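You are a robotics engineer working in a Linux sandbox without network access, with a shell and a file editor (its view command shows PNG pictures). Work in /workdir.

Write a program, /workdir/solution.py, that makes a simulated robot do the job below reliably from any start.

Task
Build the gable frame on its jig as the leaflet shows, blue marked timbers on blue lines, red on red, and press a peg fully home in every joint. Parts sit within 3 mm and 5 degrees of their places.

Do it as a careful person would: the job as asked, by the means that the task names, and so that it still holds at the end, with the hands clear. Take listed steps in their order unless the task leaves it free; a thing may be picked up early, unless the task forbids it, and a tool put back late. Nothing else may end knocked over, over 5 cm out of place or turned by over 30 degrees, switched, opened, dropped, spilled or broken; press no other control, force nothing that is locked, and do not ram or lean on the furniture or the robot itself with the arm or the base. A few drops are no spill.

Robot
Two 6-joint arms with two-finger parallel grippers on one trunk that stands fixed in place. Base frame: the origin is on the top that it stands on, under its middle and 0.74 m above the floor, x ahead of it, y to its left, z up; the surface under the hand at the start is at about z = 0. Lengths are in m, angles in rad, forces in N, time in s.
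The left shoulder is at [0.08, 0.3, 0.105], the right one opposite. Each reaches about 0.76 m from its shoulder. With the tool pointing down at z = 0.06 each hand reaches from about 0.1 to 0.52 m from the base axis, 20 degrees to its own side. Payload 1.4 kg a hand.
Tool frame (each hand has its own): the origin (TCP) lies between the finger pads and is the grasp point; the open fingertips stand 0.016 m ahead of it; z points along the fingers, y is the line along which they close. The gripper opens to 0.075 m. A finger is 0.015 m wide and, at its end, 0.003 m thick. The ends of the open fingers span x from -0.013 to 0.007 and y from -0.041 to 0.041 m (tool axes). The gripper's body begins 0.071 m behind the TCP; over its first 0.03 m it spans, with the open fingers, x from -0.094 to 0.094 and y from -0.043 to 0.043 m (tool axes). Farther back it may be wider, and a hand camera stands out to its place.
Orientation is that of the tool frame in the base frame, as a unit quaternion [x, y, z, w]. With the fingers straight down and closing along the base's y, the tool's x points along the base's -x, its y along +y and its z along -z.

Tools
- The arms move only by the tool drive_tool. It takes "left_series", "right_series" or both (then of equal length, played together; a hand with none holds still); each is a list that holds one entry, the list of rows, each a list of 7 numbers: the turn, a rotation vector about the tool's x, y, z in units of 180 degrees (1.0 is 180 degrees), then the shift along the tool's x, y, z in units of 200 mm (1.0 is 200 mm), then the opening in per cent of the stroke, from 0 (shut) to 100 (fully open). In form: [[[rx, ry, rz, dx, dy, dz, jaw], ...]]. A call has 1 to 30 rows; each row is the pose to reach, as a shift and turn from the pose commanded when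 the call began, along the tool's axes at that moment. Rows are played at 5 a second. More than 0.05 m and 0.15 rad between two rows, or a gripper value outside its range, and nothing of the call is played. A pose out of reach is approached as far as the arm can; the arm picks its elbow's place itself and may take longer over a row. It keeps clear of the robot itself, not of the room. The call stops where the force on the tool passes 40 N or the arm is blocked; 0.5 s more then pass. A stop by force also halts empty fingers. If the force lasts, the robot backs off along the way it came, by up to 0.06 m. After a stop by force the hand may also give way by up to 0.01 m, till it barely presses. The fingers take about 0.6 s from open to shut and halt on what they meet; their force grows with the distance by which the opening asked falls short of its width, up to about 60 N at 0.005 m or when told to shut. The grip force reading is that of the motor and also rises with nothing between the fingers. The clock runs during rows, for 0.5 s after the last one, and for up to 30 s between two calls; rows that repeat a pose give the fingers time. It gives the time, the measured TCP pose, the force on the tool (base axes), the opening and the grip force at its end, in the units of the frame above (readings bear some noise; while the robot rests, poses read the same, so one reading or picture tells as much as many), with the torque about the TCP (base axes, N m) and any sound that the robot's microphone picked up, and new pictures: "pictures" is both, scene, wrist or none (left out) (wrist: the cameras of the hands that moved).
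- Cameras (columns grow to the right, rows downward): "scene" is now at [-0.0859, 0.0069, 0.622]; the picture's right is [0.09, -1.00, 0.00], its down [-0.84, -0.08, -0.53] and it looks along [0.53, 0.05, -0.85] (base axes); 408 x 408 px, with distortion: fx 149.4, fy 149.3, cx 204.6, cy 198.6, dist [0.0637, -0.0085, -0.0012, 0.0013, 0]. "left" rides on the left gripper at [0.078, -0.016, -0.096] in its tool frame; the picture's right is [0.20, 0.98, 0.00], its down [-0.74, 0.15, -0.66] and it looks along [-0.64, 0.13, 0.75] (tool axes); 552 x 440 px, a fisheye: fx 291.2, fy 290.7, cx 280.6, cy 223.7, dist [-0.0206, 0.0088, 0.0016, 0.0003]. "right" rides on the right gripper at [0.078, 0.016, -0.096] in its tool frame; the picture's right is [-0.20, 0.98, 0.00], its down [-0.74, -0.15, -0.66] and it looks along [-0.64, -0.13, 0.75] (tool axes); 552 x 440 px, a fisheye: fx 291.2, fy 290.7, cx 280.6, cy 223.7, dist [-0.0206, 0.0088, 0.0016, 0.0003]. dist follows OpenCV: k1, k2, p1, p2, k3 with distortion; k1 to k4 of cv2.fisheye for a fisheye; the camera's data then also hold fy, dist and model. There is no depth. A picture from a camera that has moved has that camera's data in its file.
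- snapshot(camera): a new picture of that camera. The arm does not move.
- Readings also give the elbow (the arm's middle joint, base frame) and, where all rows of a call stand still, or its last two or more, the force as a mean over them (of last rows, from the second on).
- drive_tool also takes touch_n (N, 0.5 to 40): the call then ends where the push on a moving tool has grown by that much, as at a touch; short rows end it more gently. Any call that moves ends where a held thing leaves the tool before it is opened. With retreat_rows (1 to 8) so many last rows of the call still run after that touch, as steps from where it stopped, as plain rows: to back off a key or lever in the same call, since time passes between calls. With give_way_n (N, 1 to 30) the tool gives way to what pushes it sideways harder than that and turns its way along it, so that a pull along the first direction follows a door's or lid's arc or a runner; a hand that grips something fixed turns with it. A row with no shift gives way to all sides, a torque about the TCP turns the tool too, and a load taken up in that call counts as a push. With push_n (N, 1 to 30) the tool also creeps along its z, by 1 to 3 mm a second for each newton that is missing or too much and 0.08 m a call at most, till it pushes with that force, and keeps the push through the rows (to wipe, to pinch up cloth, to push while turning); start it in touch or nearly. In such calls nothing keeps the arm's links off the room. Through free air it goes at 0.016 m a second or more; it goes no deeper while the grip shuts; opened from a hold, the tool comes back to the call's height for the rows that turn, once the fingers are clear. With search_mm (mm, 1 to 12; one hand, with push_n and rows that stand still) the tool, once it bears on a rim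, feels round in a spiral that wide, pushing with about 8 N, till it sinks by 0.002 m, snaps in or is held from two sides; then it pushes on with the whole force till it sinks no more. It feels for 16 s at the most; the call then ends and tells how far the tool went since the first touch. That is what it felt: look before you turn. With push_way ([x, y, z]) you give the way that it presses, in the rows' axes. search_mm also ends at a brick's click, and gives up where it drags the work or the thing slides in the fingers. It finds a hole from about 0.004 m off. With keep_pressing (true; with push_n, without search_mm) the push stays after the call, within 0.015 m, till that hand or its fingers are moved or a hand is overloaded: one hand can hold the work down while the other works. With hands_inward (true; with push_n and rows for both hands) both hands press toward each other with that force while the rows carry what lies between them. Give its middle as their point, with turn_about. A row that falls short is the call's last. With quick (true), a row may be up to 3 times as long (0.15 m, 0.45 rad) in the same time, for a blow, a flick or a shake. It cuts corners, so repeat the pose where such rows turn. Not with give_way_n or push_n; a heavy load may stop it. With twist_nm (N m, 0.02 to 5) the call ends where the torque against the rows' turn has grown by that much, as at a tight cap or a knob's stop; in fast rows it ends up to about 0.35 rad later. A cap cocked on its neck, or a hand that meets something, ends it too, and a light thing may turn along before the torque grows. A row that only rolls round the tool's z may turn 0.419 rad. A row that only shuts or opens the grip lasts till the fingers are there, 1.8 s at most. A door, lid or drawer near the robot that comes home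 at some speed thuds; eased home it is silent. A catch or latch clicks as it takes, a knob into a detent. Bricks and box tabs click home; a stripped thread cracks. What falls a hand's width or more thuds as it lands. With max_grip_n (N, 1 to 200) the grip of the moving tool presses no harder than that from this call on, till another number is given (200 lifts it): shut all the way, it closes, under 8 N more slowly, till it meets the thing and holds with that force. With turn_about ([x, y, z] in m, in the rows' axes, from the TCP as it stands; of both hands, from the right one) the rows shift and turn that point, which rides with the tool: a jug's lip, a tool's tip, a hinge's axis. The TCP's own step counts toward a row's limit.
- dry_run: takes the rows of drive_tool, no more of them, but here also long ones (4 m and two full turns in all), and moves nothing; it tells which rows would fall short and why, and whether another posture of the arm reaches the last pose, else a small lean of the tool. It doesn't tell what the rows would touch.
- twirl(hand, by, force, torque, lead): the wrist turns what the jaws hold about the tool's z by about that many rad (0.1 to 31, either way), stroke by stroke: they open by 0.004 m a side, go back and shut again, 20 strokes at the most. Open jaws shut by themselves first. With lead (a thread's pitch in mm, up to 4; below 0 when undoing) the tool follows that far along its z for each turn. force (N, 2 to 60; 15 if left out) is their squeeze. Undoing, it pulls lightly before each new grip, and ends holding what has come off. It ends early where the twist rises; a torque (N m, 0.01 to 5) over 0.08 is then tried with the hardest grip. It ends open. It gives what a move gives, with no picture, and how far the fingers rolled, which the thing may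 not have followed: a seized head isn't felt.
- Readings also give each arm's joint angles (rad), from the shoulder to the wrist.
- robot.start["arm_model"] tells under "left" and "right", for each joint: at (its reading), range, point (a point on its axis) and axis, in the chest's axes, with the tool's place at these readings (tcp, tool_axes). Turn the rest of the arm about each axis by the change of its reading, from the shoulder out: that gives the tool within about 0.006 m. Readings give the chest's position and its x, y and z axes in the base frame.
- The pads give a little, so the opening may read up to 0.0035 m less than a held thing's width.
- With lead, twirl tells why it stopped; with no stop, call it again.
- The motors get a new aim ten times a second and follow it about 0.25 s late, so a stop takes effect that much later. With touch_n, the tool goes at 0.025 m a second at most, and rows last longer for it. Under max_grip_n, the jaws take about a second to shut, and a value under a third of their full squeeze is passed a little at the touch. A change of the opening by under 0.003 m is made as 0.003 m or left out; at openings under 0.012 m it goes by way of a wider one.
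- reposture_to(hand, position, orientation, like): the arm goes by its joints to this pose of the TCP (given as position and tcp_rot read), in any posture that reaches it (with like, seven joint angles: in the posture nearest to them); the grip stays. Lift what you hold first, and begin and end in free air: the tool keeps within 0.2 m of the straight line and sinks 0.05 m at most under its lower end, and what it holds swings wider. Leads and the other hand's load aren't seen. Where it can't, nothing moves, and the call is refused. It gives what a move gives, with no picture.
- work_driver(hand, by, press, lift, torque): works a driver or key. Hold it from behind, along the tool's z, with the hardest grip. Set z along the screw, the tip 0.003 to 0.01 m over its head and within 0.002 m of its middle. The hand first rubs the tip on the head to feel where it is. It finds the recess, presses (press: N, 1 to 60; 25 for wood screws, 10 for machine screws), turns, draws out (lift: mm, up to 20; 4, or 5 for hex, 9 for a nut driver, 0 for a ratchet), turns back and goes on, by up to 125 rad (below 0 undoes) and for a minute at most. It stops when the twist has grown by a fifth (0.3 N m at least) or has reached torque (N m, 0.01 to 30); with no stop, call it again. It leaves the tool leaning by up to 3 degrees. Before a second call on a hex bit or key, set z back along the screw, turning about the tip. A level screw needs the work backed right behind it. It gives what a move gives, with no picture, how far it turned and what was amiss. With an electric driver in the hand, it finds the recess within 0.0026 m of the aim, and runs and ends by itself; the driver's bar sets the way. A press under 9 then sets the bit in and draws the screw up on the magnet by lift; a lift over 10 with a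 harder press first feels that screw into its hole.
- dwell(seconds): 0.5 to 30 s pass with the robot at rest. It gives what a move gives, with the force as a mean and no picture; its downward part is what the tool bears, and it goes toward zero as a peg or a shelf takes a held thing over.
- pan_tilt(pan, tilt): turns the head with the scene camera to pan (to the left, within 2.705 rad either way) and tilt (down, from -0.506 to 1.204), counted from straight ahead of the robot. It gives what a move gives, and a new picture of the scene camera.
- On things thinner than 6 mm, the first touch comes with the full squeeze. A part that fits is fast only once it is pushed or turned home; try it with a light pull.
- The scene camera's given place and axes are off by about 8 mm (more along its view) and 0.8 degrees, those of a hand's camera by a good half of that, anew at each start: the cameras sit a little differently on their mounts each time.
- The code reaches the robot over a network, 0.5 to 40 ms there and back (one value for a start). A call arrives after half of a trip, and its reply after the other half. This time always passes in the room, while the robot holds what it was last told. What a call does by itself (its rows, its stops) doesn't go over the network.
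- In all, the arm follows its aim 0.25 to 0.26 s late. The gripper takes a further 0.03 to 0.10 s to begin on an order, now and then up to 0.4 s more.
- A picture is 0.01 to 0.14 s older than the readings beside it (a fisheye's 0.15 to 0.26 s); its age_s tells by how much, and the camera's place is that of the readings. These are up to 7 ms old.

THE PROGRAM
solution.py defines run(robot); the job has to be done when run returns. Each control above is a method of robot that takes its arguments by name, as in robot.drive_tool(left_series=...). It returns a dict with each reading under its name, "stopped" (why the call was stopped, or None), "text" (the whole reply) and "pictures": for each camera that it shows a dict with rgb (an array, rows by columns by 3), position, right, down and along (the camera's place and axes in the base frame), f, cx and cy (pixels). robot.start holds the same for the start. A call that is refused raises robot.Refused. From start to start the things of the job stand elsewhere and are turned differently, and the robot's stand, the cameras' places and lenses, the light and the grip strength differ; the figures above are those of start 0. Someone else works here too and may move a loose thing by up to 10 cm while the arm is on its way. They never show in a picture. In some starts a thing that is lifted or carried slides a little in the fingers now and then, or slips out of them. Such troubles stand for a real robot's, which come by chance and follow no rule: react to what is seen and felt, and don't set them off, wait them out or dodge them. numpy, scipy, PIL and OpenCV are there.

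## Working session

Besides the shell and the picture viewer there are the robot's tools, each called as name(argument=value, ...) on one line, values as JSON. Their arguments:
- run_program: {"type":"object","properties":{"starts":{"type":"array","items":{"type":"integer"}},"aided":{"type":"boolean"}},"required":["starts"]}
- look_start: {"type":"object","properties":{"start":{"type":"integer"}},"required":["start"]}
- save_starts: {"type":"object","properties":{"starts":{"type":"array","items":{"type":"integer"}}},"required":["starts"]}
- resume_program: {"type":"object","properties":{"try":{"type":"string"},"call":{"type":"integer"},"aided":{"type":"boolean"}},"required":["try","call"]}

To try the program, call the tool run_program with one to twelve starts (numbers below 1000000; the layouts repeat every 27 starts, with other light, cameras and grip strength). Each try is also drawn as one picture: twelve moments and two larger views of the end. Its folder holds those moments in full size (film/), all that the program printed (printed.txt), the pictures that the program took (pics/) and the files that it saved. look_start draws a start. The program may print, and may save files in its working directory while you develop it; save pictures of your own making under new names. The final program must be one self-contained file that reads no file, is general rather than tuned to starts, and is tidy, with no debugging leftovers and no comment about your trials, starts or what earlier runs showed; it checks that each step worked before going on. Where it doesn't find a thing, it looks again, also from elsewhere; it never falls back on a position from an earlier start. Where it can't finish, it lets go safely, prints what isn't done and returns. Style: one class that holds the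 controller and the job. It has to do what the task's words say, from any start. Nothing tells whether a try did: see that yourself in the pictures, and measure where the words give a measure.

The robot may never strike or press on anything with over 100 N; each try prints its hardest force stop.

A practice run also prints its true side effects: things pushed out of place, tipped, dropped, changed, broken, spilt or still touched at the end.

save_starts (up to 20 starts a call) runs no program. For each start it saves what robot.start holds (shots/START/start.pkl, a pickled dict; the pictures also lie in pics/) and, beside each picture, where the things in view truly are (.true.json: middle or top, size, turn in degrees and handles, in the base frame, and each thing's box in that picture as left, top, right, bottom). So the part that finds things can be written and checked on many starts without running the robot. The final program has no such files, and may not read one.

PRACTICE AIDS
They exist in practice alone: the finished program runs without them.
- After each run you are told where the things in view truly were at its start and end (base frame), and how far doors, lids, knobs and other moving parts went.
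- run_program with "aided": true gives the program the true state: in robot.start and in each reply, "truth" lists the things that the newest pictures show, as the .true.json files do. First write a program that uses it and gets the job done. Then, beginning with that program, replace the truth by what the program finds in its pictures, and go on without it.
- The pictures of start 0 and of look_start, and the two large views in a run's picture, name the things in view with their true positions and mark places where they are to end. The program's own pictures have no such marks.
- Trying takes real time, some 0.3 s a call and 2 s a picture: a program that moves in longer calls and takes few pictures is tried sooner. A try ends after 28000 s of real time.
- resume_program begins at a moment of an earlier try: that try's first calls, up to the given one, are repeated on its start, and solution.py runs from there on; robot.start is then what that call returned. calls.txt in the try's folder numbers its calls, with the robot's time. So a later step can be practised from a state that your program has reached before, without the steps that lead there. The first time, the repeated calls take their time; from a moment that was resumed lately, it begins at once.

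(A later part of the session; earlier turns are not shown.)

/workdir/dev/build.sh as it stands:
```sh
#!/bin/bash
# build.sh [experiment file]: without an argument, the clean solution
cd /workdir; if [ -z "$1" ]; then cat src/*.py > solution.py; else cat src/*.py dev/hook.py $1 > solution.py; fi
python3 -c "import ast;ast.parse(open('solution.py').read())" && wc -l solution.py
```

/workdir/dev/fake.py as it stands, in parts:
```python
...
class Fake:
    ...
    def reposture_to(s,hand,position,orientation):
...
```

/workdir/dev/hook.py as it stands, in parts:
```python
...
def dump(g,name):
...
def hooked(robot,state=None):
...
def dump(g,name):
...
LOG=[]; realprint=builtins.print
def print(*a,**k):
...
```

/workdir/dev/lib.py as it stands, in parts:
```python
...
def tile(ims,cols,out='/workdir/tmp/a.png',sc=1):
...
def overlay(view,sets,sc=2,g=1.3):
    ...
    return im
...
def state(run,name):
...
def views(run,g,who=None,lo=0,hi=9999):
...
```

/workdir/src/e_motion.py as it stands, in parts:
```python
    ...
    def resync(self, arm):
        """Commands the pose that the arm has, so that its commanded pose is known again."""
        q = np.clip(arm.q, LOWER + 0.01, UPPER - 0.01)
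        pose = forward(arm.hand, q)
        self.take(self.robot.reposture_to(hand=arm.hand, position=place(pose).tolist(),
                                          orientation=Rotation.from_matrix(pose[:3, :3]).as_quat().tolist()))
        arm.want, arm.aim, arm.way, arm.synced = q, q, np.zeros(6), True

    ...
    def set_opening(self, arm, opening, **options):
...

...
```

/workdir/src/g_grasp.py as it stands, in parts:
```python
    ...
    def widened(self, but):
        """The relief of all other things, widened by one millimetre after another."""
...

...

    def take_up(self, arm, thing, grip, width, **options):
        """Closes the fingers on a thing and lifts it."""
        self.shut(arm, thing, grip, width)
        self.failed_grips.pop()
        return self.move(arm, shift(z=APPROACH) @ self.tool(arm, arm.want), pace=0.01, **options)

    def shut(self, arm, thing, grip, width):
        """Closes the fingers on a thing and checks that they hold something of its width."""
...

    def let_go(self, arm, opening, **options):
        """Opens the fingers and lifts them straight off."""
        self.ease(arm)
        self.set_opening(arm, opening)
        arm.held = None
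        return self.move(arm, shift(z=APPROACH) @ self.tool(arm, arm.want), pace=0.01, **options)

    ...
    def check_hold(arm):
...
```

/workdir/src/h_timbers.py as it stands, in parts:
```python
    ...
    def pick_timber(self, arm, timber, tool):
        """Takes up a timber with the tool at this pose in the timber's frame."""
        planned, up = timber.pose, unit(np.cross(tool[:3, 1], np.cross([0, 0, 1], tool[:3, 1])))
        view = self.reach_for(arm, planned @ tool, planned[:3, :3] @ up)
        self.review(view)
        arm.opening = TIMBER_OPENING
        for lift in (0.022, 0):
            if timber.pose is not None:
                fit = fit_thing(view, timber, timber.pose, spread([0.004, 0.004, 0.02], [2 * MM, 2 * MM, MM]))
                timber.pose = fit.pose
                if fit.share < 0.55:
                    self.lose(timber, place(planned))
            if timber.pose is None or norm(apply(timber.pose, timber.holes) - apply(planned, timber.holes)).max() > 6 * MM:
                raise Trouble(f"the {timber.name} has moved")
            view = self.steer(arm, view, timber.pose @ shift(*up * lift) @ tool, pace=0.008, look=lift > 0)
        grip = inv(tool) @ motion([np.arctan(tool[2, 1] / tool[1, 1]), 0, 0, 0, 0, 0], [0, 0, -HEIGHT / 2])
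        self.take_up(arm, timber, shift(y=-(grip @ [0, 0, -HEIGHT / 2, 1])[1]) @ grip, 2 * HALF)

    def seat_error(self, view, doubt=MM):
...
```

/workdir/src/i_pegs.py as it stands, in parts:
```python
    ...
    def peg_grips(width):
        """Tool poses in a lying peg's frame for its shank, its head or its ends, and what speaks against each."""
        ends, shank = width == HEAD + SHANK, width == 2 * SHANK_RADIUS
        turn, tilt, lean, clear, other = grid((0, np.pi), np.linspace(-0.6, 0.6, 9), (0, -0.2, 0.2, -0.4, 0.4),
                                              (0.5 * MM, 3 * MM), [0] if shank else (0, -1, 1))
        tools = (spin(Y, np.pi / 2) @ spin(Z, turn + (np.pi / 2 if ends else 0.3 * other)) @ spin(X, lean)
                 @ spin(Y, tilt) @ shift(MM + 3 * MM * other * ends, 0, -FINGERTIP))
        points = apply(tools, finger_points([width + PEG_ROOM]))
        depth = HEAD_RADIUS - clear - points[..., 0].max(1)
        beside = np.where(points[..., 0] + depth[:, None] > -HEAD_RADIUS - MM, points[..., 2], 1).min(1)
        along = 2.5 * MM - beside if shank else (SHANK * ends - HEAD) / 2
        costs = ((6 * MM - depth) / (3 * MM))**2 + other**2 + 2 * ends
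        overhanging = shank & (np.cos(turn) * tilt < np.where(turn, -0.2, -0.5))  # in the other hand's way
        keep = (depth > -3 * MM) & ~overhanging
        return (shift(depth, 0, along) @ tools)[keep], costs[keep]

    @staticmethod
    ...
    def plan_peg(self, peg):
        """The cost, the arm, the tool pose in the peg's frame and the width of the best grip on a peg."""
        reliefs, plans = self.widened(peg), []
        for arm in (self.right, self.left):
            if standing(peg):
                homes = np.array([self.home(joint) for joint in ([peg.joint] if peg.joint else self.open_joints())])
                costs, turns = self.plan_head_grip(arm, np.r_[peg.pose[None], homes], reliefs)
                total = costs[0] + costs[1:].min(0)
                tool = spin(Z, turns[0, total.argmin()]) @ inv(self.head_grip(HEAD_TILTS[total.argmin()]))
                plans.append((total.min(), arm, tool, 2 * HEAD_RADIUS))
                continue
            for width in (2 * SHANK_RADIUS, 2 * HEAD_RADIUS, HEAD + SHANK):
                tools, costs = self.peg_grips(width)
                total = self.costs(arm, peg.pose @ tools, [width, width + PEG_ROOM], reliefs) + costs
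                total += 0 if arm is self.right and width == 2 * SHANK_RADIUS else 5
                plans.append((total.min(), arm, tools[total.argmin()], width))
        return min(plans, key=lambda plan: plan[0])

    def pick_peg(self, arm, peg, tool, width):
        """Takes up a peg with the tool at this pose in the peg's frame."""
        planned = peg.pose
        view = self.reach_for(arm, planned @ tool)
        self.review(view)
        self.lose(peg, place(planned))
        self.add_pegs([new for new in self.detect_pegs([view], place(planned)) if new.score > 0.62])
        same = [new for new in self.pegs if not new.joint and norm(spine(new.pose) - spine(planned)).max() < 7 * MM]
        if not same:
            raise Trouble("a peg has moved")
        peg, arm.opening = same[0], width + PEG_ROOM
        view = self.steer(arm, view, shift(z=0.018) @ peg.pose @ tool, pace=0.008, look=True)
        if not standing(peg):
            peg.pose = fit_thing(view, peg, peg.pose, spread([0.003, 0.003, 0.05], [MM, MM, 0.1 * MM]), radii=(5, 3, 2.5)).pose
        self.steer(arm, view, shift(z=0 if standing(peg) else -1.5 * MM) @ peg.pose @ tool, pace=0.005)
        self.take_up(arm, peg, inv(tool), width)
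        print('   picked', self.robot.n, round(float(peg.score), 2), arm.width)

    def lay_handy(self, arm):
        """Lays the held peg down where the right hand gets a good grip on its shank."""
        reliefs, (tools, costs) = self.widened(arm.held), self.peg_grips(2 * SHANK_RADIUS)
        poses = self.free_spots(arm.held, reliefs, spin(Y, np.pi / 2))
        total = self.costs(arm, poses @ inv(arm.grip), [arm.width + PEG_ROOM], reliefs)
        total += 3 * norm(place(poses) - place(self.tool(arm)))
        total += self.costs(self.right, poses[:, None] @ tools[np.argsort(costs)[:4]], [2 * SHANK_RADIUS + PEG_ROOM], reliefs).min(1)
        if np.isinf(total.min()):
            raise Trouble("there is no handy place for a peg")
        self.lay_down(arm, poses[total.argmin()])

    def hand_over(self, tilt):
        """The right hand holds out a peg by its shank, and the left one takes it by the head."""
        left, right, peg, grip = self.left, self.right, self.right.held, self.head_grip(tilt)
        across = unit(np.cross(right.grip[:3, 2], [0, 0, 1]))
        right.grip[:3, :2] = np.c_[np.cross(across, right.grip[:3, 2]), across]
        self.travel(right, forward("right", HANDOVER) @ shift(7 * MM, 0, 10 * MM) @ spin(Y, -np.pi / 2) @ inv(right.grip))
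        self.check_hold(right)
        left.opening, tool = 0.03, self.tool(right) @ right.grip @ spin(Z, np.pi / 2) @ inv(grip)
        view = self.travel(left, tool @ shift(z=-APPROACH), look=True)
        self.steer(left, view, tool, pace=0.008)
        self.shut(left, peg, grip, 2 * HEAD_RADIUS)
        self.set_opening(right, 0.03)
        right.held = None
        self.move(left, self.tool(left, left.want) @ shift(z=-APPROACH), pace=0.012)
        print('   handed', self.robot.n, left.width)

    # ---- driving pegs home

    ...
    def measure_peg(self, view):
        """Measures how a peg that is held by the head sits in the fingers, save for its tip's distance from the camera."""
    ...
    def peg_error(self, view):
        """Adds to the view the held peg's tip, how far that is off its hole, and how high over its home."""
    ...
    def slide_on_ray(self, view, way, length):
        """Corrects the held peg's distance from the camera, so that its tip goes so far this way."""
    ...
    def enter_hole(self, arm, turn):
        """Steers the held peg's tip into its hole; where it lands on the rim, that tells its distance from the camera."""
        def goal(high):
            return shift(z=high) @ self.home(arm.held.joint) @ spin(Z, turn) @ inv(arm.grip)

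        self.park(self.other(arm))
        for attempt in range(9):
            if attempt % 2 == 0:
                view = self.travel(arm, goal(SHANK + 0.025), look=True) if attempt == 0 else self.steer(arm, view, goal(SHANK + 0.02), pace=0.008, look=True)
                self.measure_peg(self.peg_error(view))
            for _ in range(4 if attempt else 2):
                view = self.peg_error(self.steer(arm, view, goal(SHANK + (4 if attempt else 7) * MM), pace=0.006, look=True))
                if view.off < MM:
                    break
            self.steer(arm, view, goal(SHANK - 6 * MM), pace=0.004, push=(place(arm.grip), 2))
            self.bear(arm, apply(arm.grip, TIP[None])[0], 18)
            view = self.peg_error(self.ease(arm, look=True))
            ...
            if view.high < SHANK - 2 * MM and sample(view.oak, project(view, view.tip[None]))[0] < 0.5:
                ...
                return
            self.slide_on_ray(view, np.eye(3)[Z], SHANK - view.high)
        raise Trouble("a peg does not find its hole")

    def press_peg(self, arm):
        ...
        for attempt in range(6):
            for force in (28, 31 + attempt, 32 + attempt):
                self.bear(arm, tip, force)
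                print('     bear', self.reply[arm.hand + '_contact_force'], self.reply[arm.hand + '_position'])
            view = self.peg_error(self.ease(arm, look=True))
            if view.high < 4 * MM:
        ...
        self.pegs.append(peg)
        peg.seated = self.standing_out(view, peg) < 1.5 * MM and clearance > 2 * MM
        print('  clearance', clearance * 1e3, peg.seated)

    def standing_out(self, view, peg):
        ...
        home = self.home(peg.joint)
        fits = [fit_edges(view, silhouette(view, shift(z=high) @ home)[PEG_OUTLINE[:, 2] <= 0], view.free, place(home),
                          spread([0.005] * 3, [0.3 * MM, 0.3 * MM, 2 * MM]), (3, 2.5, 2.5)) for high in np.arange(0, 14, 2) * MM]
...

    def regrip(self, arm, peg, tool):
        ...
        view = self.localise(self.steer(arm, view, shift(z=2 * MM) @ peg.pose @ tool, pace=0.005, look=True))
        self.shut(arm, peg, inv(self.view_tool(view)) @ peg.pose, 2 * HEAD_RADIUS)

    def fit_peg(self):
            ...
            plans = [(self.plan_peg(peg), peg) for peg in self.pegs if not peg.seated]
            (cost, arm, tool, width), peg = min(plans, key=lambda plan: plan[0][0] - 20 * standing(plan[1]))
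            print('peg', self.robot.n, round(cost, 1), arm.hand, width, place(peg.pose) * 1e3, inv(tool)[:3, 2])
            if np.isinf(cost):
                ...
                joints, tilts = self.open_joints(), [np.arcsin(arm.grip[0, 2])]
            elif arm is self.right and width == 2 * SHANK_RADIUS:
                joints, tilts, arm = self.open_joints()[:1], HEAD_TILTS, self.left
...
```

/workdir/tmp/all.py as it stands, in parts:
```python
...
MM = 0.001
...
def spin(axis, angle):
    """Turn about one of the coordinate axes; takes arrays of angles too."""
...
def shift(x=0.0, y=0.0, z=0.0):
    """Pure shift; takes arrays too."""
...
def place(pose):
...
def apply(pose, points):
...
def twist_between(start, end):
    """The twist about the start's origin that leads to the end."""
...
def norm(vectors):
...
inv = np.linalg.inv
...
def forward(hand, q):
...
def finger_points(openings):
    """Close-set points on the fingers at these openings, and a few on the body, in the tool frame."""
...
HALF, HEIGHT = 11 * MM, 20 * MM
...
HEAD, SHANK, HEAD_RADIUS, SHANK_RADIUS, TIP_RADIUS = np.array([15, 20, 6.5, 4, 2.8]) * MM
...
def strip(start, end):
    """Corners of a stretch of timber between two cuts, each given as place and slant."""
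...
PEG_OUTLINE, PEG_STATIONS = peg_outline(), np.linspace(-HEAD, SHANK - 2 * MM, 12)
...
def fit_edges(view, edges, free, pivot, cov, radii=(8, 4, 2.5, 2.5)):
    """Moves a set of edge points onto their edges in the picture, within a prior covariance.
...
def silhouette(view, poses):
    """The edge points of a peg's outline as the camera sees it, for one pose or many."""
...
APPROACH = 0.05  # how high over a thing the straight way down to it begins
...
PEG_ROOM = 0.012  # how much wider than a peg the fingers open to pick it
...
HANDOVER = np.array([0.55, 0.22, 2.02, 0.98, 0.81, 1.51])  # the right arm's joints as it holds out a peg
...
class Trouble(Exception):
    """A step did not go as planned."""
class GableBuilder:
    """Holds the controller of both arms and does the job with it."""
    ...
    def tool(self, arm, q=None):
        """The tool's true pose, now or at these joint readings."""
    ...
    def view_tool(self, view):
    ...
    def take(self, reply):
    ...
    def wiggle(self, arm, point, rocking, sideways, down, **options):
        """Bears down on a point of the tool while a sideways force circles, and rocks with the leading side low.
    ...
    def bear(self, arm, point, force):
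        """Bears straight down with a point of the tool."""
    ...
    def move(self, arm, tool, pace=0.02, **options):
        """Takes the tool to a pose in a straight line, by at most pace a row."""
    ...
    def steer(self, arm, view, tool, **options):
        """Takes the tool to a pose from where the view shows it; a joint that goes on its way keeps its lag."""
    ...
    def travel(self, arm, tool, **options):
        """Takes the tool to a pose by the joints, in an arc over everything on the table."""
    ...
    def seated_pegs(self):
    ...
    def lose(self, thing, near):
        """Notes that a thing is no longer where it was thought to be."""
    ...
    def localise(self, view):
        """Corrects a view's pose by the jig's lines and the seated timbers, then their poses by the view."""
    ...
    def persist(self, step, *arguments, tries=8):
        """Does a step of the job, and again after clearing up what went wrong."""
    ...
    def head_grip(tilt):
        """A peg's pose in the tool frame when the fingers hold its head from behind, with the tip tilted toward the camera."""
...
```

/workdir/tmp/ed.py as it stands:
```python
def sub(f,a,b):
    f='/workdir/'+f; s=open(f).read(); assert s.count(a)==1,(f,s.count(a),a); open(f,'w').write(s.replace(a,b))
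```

View /workdir/tmp/a.png

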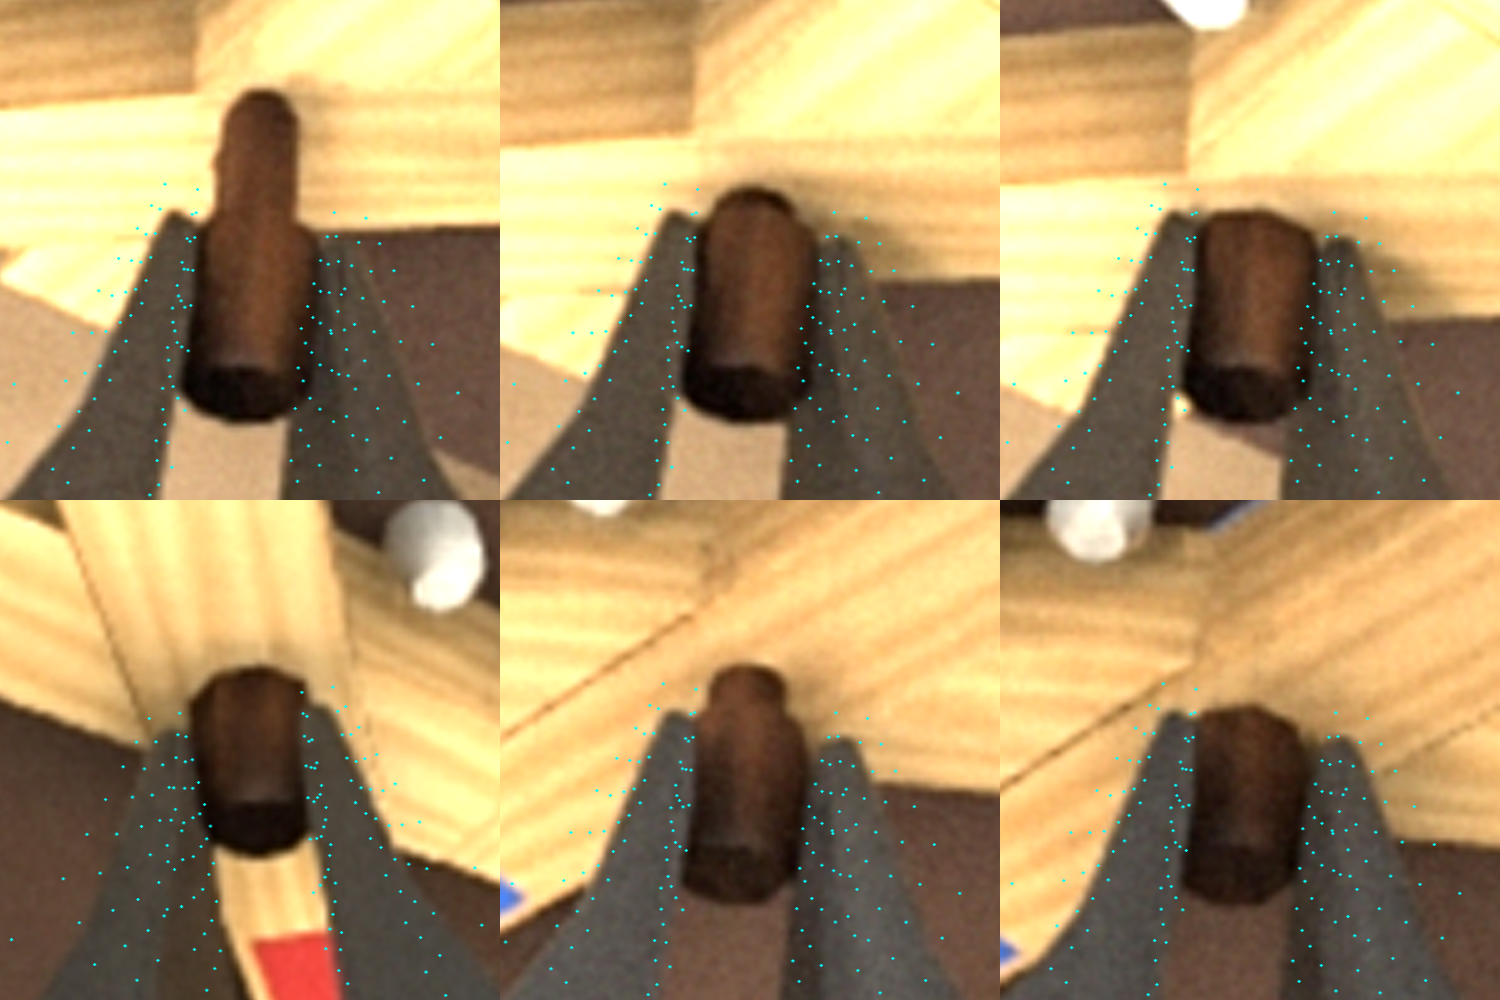

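```bash
cd /workdir; python3 - <<'E'
exec(open('/workdir/tmp/ed.py').read())
f='src/i_pegs.py'
sub(f,'''        for attempt in range(9):
            if attempt % 2 == 0:
                view = self.travel(arm, goal(SHANK + 0.025), look=True) if attempt == 0 else self.steer(arm, view, goal(SHANK + 0.02), pace=0.008, look=True)
                self.measure_peg(self.peg_error(view))
''','''        view = self.travel(arm, goal(SHANK + 0.025), look=True)
        for attempt in range(9):
            self.measure_peg(self.peg_error(view))
''')
sub(f,'''            self.slide_on_ray(view, np.eye(3)[Z], SHANK - view.high)
''','''            self.slide_on_ray(view, np.eye(3)[Z], SHANK - view.high)
            view = self.move(arm, shift(z=0.02) @ self.tool(arm), pace=0.008, look=True)
''')
sub(f,'''            for force in (28, 31 + attempt, 32 + attempt):
                self.bear(arm, tip, force)
                print('     bear', self.reply[arm.hand + '_contact_force'], self.reply[arm.hand + '_position'])
''','''            self.bear(arm, tip, 28); z0 = self.reply[arm.hand + '_position'][2]
            self.wiggle(arm, tip, np.diag([0.03, 0.03, 0]), 2, 29 + attempt); z1 = self.reply[arm.hand + '_position'][2]
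            self.bear(arm, tip, 32 + attempt)
            print('     bear', self.reply[arm.hand + '_contact_force'], np.diff([z0, z1, self.reply[arm.hand + '_position'][2]]) * 1e3)
''')
sub(f,'clearance > 2 * MM','clearance > 0.5 * MM')
sub(f,'''        fits = [fit_edges(view, silhouette(view, shift(z=high) @ home)[PEG_OUTLINE[:, 2] <= 0],''','''        fits = [fit_edges(view, silhouette(view, shift(z=high) @ home)[PEG_OUTLINE[:, 2] <= 0],''')
E
cat > dev/x9.py <<'E'
def run(robot):
    g=hooked(robot,'015_start{}/t7.pkl'); g.take(robot.start)
    g.pegs=sorted(g.pegs,key=lambda p:-p.score)[:11]
    try:
        for i in range(11):
            g.persist(g.fit_peg,tries=3); dump(g,f'p{i}.pkl')
    except Trouble as e: print('GAVE UP',e)
    realprint(''.join(l[:140].strip()+'\n' for l in LOG if 'TROUBLE' in l or '~' in l or '!' in l or 'GAVE' in l),len(g.seated_pegs()))
E
dev/build.sh dev/x9.py
```

```text
1846 solution.py
```

resume_program(try="015_start5", call=238)

```text
start 5: the program ran to its end; ended at 658 s after 12 calls; force stops 0; side effects: frame peg is still touched; picture: runs/025_start5/film.png
truly, at the start (base frame, m): tie beam middle [0.366, 0.273, 0.01], turned -1.0 degrees; collar beam middle [0.296, 0.436, 0.01], turned -4.0 degrees; blue marked post middle [0.459, 0.533, 0.01], turned -26.0 degrees; blue marked brace middle [0.286, -0.284, 0.01], turned 1.0 degrees; blue marked rafter middle [0.369, -0.23, 0.01], turned -1.0 degrees; red marked post middle [0.465, -0.275, 0.01], turned 0.0 degrees; red marked brace middle [0.575, 0.394, 0.01], turned -13.0 degrees; red marked rafter middle [0.354, 0.33, 0.01], turned -4.0 degrees; oak peg middle [0.636, -0.271, 0.007], turned 82.0 degrees; oak peg middle [0.168,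 -0.408, 0.007], turned -118.0 degrees; oak peg middle [0.158, -0.304, 0.007], turned 76.0 degrees; oak peg middle [0.169, -0.21, 0.007], turned -67.0 degrees; oak peg middle [0.117, -0.051, 0.007], turned -73.0 degrees; oak peg middle [0.47, -0.444, 0.007], turned 47.0 degrees; oak peg middle [0.441, -0.187, 0.007], turned -168.0 degrees; oak peg middle [0.348, -0.483, 0.007], turned -123.0 degrees
truly, at the end (base frame, m): tie beam middle [0.368, 0.031, 0.022], turned -90.0 degrees; collar beam middle [0.44, 0.032, 0.022], turned -90.0 degrees; blue marked post middle [0.306, 0.135, 0.022], turned 1.0 degrees; blue marked brace middle [0.336, 0.102, 0.022], turned -45.0 degrees; blue marked rafter middle [0.431, 0.119, 0.022], turned -45.0 degrees; red marked post middle [0.307, -0.075, 0.022], turned 0.0 degrees; red marked brace middle [0.336, -0.043, 0.022], turned 46.0 degrees; red marked rafter middle [0.431, -0.057, 0.022], turned 45.0 degrees; oak peg middle [0.158, -0.304, 0.007], turned 76.0 degrees; oak peg middle [0.169, -0.21, 0.007], turned -67.0 degrees; oak peg middle [0.117, -0.051, 0.007], turned -73.0 degrees; oak peg middle [0.441, -0.187, 0.007], turned -168.0 degrees; oak peg middle [0.348, -0.483, 0.007], turned -123.0 degrees; oak peg middle [0.54, -0.359, 0.007], turned -29.0 degrees; oak peg middle [0.224, -0.016, 0.092], turned -36.0 degrees; oak peg middle [0.401, -0.467, 0.007], turned 116.0 degrees
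! 10 drive_tool stopped in row 2 (left hand): the held thing left the tool; the commanded pose is now the measured one []
TROUBLE the left arm stopped short (stopped in row 2 (left hand): the held thing left the tool; the commanded pose is now the measured one)
TROUBLE it found no way there; nothing moved 10
TROUBLE it found no way there; nothing moved 10
GAVE UP it found no way there; nothing moved
 0
```

```bash
cd /workdir; cat runs/025_start5/log.txt | cut -c1-200; cat runs/025_start5/calls.txt | tail -13; python3 tmp/t32.py 025_start5:trouble10:$(ls runs/025_start5/v | sed 's/.pkl//' | paste -sd,); ls runs/025_start5/film
```

```text
peg 0 0.6 right 0.008 [ 329.738 -449.173    6.5  ] [1. 0. 0.]
   picked 6 0.98 0.0067
   joint ('tie beam', 'red rafter', (0, -150)) 0.55 2.5 nominal [13.48   0.    40.432]
   ! 10 drive_tool stopped in row 2 (left hand): the held thing left the tool; the commanded pose is now the measured one []
TROUBLE the left arm stopped short (stopped in row 2 (left hand): the held thing left the tool; the commanded pose is now the measured one) 10
saved trouble10.pkl at call 10 clock 657.5 cpu 12
TROUBLE it found no way there; nothing moved 10
saved trouble10.pkl at call 10 clock 657.5 cpu 12
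TROUBLE it found no way there; nothing moved 10
saved trouble10.pkl at call 10 clock 657.5 cpu 12
GAVE UP it found no way there; nothing moved
236 615.1 s drive_tool
237 616.5 s drive_tool
238 618.9 s drive_tool
239 631.3 s drive_tool
240 633.3 s drive_tool
241 636.9 s drive_tool
242 639.0 s drive_tool
243 640.5 s drive_tool
244 642.7 s drive_tool
245 647.4 s drive_tool
246 653.6 s drive_tool
247 656.1 s drive_tool
248 657.5 s drive_tool
00_616s.png
01_616s.png
02_616s.png
03_654s.png
04_654s.png
05_654s.png
06_654s.png
07_654s.png
08_654s.png
09_658s.png
10_658s.png
11_658s.png
```

View /workdir/runs/025_start5/film.png

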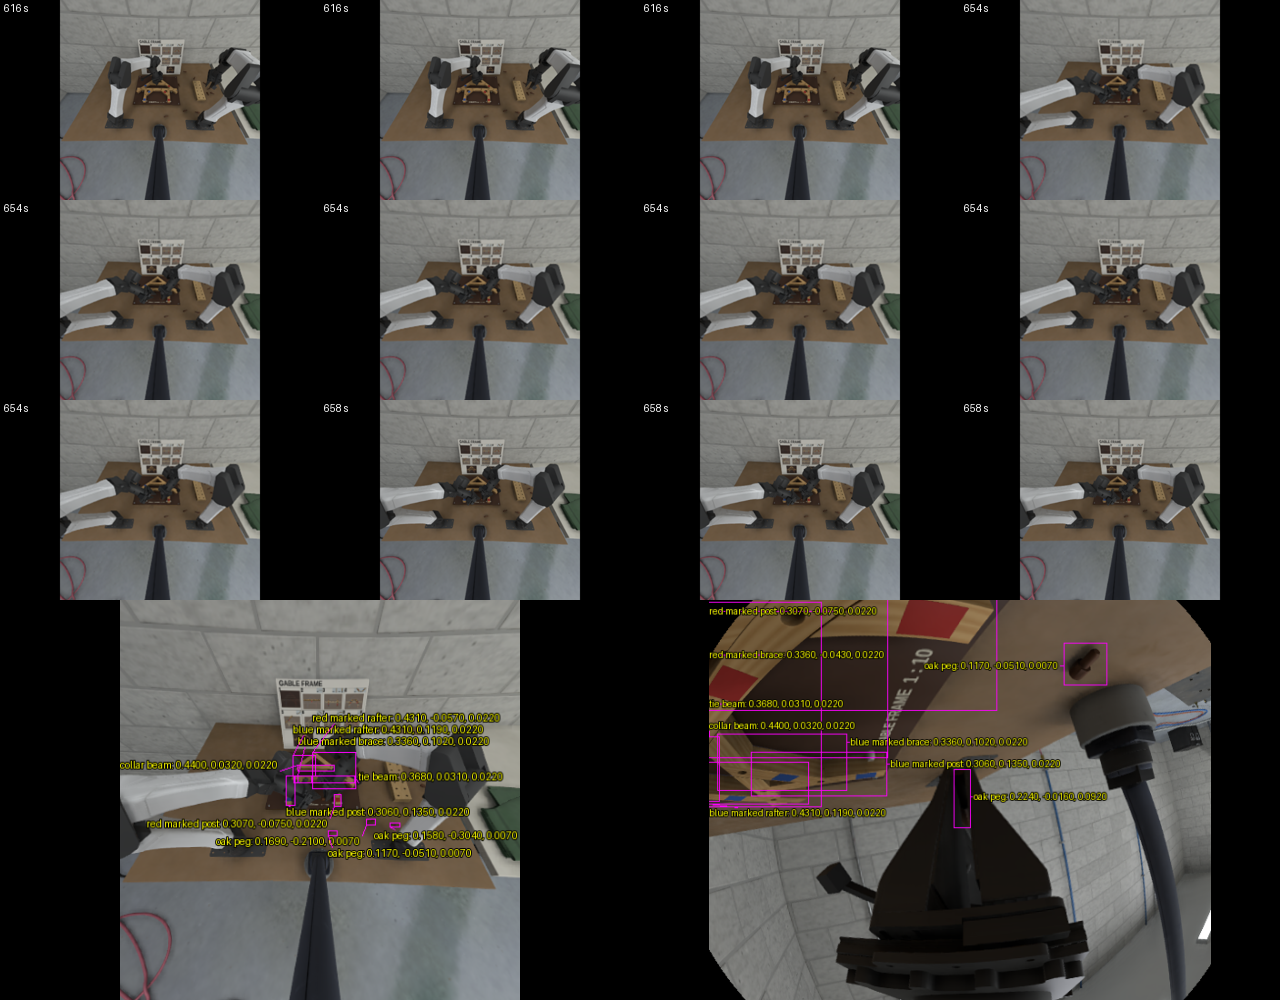

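```bash
cd /workdir; python3 - <<'E'
exec(open('/workdir/dev/lib.py').read())
g=state('025_start5','trouble10.pkl')
for a in g.arms: print(a.hand,a.width,a.opening,a.q,(a.q-a.want)*1e3,a.held is not None)
P=g.tool(g.right)@g.right.grip;print(place(P),place(inv(g.tool(g.left))@P)*1e3,(inv(g.tool(g.left))@P)[:3,2],place(g.head_grip(.55))*1e3)
v=views('025_start5',g,None,8,8)[0]
L=apply(inv(g.tool(g.right)),apply(g.tool(g.left),finger_points([.013,.03])))
R=finger_points([.008]);print(norm(L[:,None]-R).min())
im=overlay(v,[(silhouette(v,P),(0,255,255))],3,1.6);tile([im[200:800,500:1300]],1)
E
```

```text
left 0.0 0.0 [-0.811 -0.302  2.404  0.388 -0.668  1.672] [ 7.113 -1.014  5.324 -4.209 -0.048 -0.148] False
right 0.0067 0.0 [ 0.776  0.11   1.907  0.968  0.776 -1.42 ] [ -3.717   8.737   8.599  24.067 -21.099  -7.762] True
[ 0.222 -0.017  0.092] [ 0.97  -2.353 32.426] [0.508 0.014 0.861] [ 3.026  0.    23.382]
0.0075067979446855814
```

View /workdir/tmp/a.png

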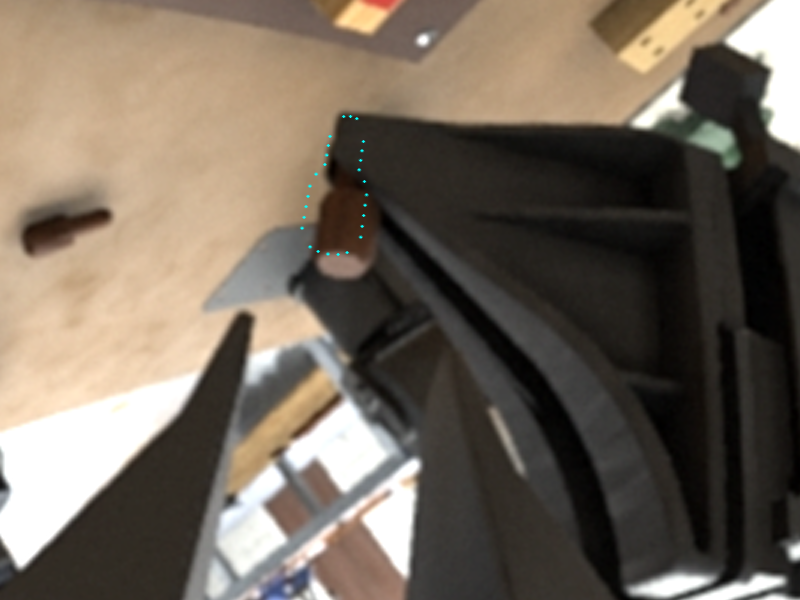

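```bash
cd /workdir; python3 - <<'E'
exec(open('/workdir/tmp/ed.py').read())
f='src/e_motion.py'
sub(f,'''        self.take(self.robot.reposture_to(hand=arm.hand, position=place(pose).tolist(),
                                          orientation=Rotation.from_matrix(pose[:3, :3]).as_quat().tolist()))
''','''        with contextlib.suppress(self.robot.Refused):  # after a stop, the commanded pose is near enough to it
            self.take(self.robot.reposture_to(hand=arm.hand, position=place(pose).tolist(),
                                              orientation=Rotation.from_matrix(pose[:3, :3]).as_quat().tolist()))
''')
f='src/g_grasp.py'
s=open(f).read()
a=s.index('    def take_up(');b=s.index('    def let_go(')
s=s[:a]+'''    def shut(self, arm, width):
        """Closes the fingers; tells whether they hold something of this width."""
        with contextlib.suppress(Trouble):
            self.set_opening(arm, 0)
        return max(width - 5 * MM, 4 * MM) < arm.width < max(width, 2 * HEAD_RADIUS) + 3 * MM

    def grasp(self, arm, thing, grip, width):
        """Closes the fingers on a thing that is to sit in them as the grip says."""
        self.lose(thing, place(self.tool(arm)))
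        if not self.shut(arm, width):
            self.let_go(arm, max(width, arm.width) + 12 * MM)
            raise Trouble(f"the fingers missed the {thing.name}")
        arm.held, arm.grip = thing, grip
        self.failed_grips.pop()

    def lift(self, arm, **options):
        return self.move(arm, shift(z=APPROACH) @ self.tool(arm, arm.want), pace=0.01, **options)

'''+s[b:]
s=s.replace('''        arm.held = None
        return self.move(arm, shift(z=APPROACH) @ self.tool(arm, arm.want), pace=0.01, **options)''','''        arm.held = None
        return self.lift(arm, **options)''')
open(f,'w').write(s)
sub('src/h_timbers.py','''        self.take_up(arm, timber, shift(y=-(grip @ [0, 0, -HEIGHT / 2, 1])[1]) @ grip, 2 * HALF)
''','''        self.grasp(arm, timber, shift(y=-(grip @ [0, 0, -HEIGHT / 2, 1])[1]) @ grip, 2 * HALF)
        self.lift(arm)
''')
f='src/i_pegs.py'
sub(f,'''        self.take_up(arm, peg, inv(tool), width)
''','''        self.grasp(arm, peg, inv(tool), width)
        self.lift(arm)
''')
sub(f,'self.shut(arm, peg, inv(self.view_tool(view))','self.grasp(arm, peg, inv(self.view_tool(view))')
sub(f,'''        beside = np.where(points[..., 0] + depth[:, None] > -HEAD_RADIUS - MM, points[..., 2], 1).min(1)
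        along = 2.5 * MM - beside if shank else (SHANK * ends - HEAD) / 2
        costs = ((6 * MM - depth) / (3 * MM))**2 + other**2 + 2 * ends
        overhanging = shank & (np.cos(turn) * tilt < np.where(turn, -0.2, -0.5))  # in the other hand's way
        keep = (depth > -3 * MM) & ~overhanging
        return (shift(depth, 0, along) @ tools)[keep], costs[keep]
''','''        beside, above = (np.where(points[..., 0] + depth[:, None] > -reach, points[..., 2], 1).min(1)
                         for reach in (HEAD_RADIUS + MM, 24 * MM))
        along = 3.5 * MM - beside if shank else (SHANK * ends - HEAD) / 2
        costs = ((6 * MM - depth) / (3 * MM))**2 + other**2 + 2 * ends
        keep = depth > -3 * MM
        return (shift(depth, 0, along) @ tools)[keep], costs[keep], (shank & (beside - above < 2.6 * MM))[keep]
''')
sub(f,'''        """Tool poses in a lying peg's frame for its shank, its head or its ends, and what speaks against each."""''',
'''        """Tool poses in a lying peg's frame for its shank, its head or its ends, what speaks against each,
        and which of them leave the head free for the other hand."""''')
sub(f,'''                plans.append((total.min(), arm, tool, 2 * HEAD_RADIUS))''','''                plans.append((total.min(), arm, tool, 2 * HEAD_RADIUS, True))''')
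sub(f,'''                tools, costs = self.peg_grips(width)
                total = self.costs(arm, peg.pose @ tools, [width, width + PEG_ROOM], reliefs) + costs
                total += 0 if arm is self.right and width == 2 * SHANK_RADIUS else 5
                plans.append((total.min(), arm, tools[total.argmin()], width))
''','''                tools, costs, handy = self.peg_grips(width)
                handy &= arm is self.right
                total = self.costs(arm, peg.pose @ tools, [width, width + PEG_ROOM], reliefs) + costs + 5 * ~handy
                plans.append((total.min(), arm, tools[total.argmin()], width, handy[total.argmin()]))
''')
sub(f,'''        """The cost, the arm, the tool pose in the peg's frame and the width of the best grip on a peg."""''',
'''        """The best grip on a peg: cost, arm, tool pose in the peg's frame, width, and whether it leads on to a joint."""''')
sub(f,'''        reliefs, (tools, costs) = self.widened(arm.held), self.peg_grips(2 * SHANK_RADIUS)
''','''        reliefs, (tools, costs, handy) = self.widened(arm.held), self.peg_grips(2 * SHANK_RADIUS)
''')
sub(f,'tools[np.argsort(costs)[:4]]','tools[np.argsort(costs + 99 * ~handy)[:3]]')
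s=open(f).read()
a=s.index("        self.travel(right, forward(");b=s.index("    # ---- driving pegs home")
s=s[:a]+'''        meeting = forward("right", HANDOVER) @ shift(7 * MM, 0, 10 * MM) @ spin(Y, -np.pi / 2)
        view = self.travel(right, meeting @ inv(right.grip), look=True)
        self.check_hold(right)
        with contextlib.suppress(Trouble):
            self.localise(view)
        left.opening, tool = 0.026, self.view_tool(view) @ right.grip @ spin(Z, np.pi / 2) @ inv(grip)
        view = self.travel(left, tool @ shift(z=-APPROACH), look=True)
        with contextlib.suppress(Trouble):
            self.localise(view)
        before = self.tool(right)
        self.steer(left, view, tool, pace=0.008)
        print('    meet', twist_between(before, self.tool(right))[3:] * 1e3)
        if self.shut(left, 2 * HEAD_RADIUS):
            left.held, left.grip, right.held = peg, grip, None
        self.set_opening(left if left.held is None else right, 0.03)
        self.move(left, self.tool(left, left.want) @ shift(z=-APPROACH), pace=0.012)
        print('   handed', self.robot.n, left.width)
        if left.held is None:
            raise Trouble("the left hand missed a peg")

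'''+s[b:]
s=s.replace("(cost, arm, tool, width), peg =","(cost, arm, tool, width, handy), peg =").replace("elif arm is self.right and width == 2 * SHANK_RADIUS:","elif handy:").replace("place(peg.pose) * 1e3, inv(tool)[:3, 2])","handy, place(peg.pose) * 1e3, inv(tool)[:3, 2])")
open(f,'w').write(s)
E
python3 - <<'E'
exec(open('/workdir/dev/lib.py').read())
T,c,h=GableBuilder.peg_grips(.008)
for t,k in zip(T[h],c[h]):
    G=inv(t)
    if abs(G[1,2])<.01 and abs(t[0,1])<.01:
        R=apply(t,finger_points([.008]));out=[]
        for tilt in (.26,.55):
            L=apply(spin(Z,np.pi/2)@inv(GableBuilder.head_grip(tilt)),finger_points([.013,.026]));out.append(norm(L[:,None]-R).min()*1e3)
        print(G[:3,2],place(G)*1e3,round(k,1),np.round(out,1))
E
```

```text
[-0.989  0.     0.149] [11.015  0.     9.174] 0.1 [7.2 6.8]
[-1.  0.  0.] [10.042  0.    10.   ] 0.0 [8.8 8.4]
[-1.  0.  0.] [ 9.833  0.    12.5  ] 0.7 [8.7 8.3]
[-0.989  0.    -0.149] [10.045  0.    12.659] 0.1 [8.8 8.7]
[-0.989  0.    -0.149] [ 9.671  0.    15.131] 1.4 [9.4 9.4]
[-0.955  0.    -0.296] [ 9.894  0.    15.255] 0.5 [9.6 9.5]
[-0.955  0.    -0.296] [ 9.155  0.    17.643] 2.3 [9.6 9.6]
[-0.9    0.    -0.435] [ 9.113  0.    17.603] 1.0 [10.4 10.3]
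[-0.9    0.    -0.435] [ 8.025  0.    19.854] 3.4 [9.2 9.1]
[-0.825  0.    -0.565] [ 7.813  0.    19.549] 1.7 [9.6 9.5]
[-0.825  0.    -0.565] [ 6.401  0.    21.612] 4.6 [8.6 8.5]
[ 0.825  0.    -0.565] [-9.813 -0.    19.549] 1.7 [9.3 9.3]
[ 0.825  0.    -0.565] [-8.401 -0.    21.612] 4.6 [8.6 8.5]
[ 0.9    0.    -0.435] [-11.113  -0.     17.603] 1.0 [8.9 8.9]
[ 0.9    0.    -0.435] [-10.025  -0.     19.854] 3.4 [8.7 8.6]
[ 0.955  0.    -0.296] [-12.678  -0.     15.497] 0.5 [8.2 7.8]
[ 0.955  0.    -0.296] [-11.547  -0.     17.764] 2.3 [8.1 7.8]
```

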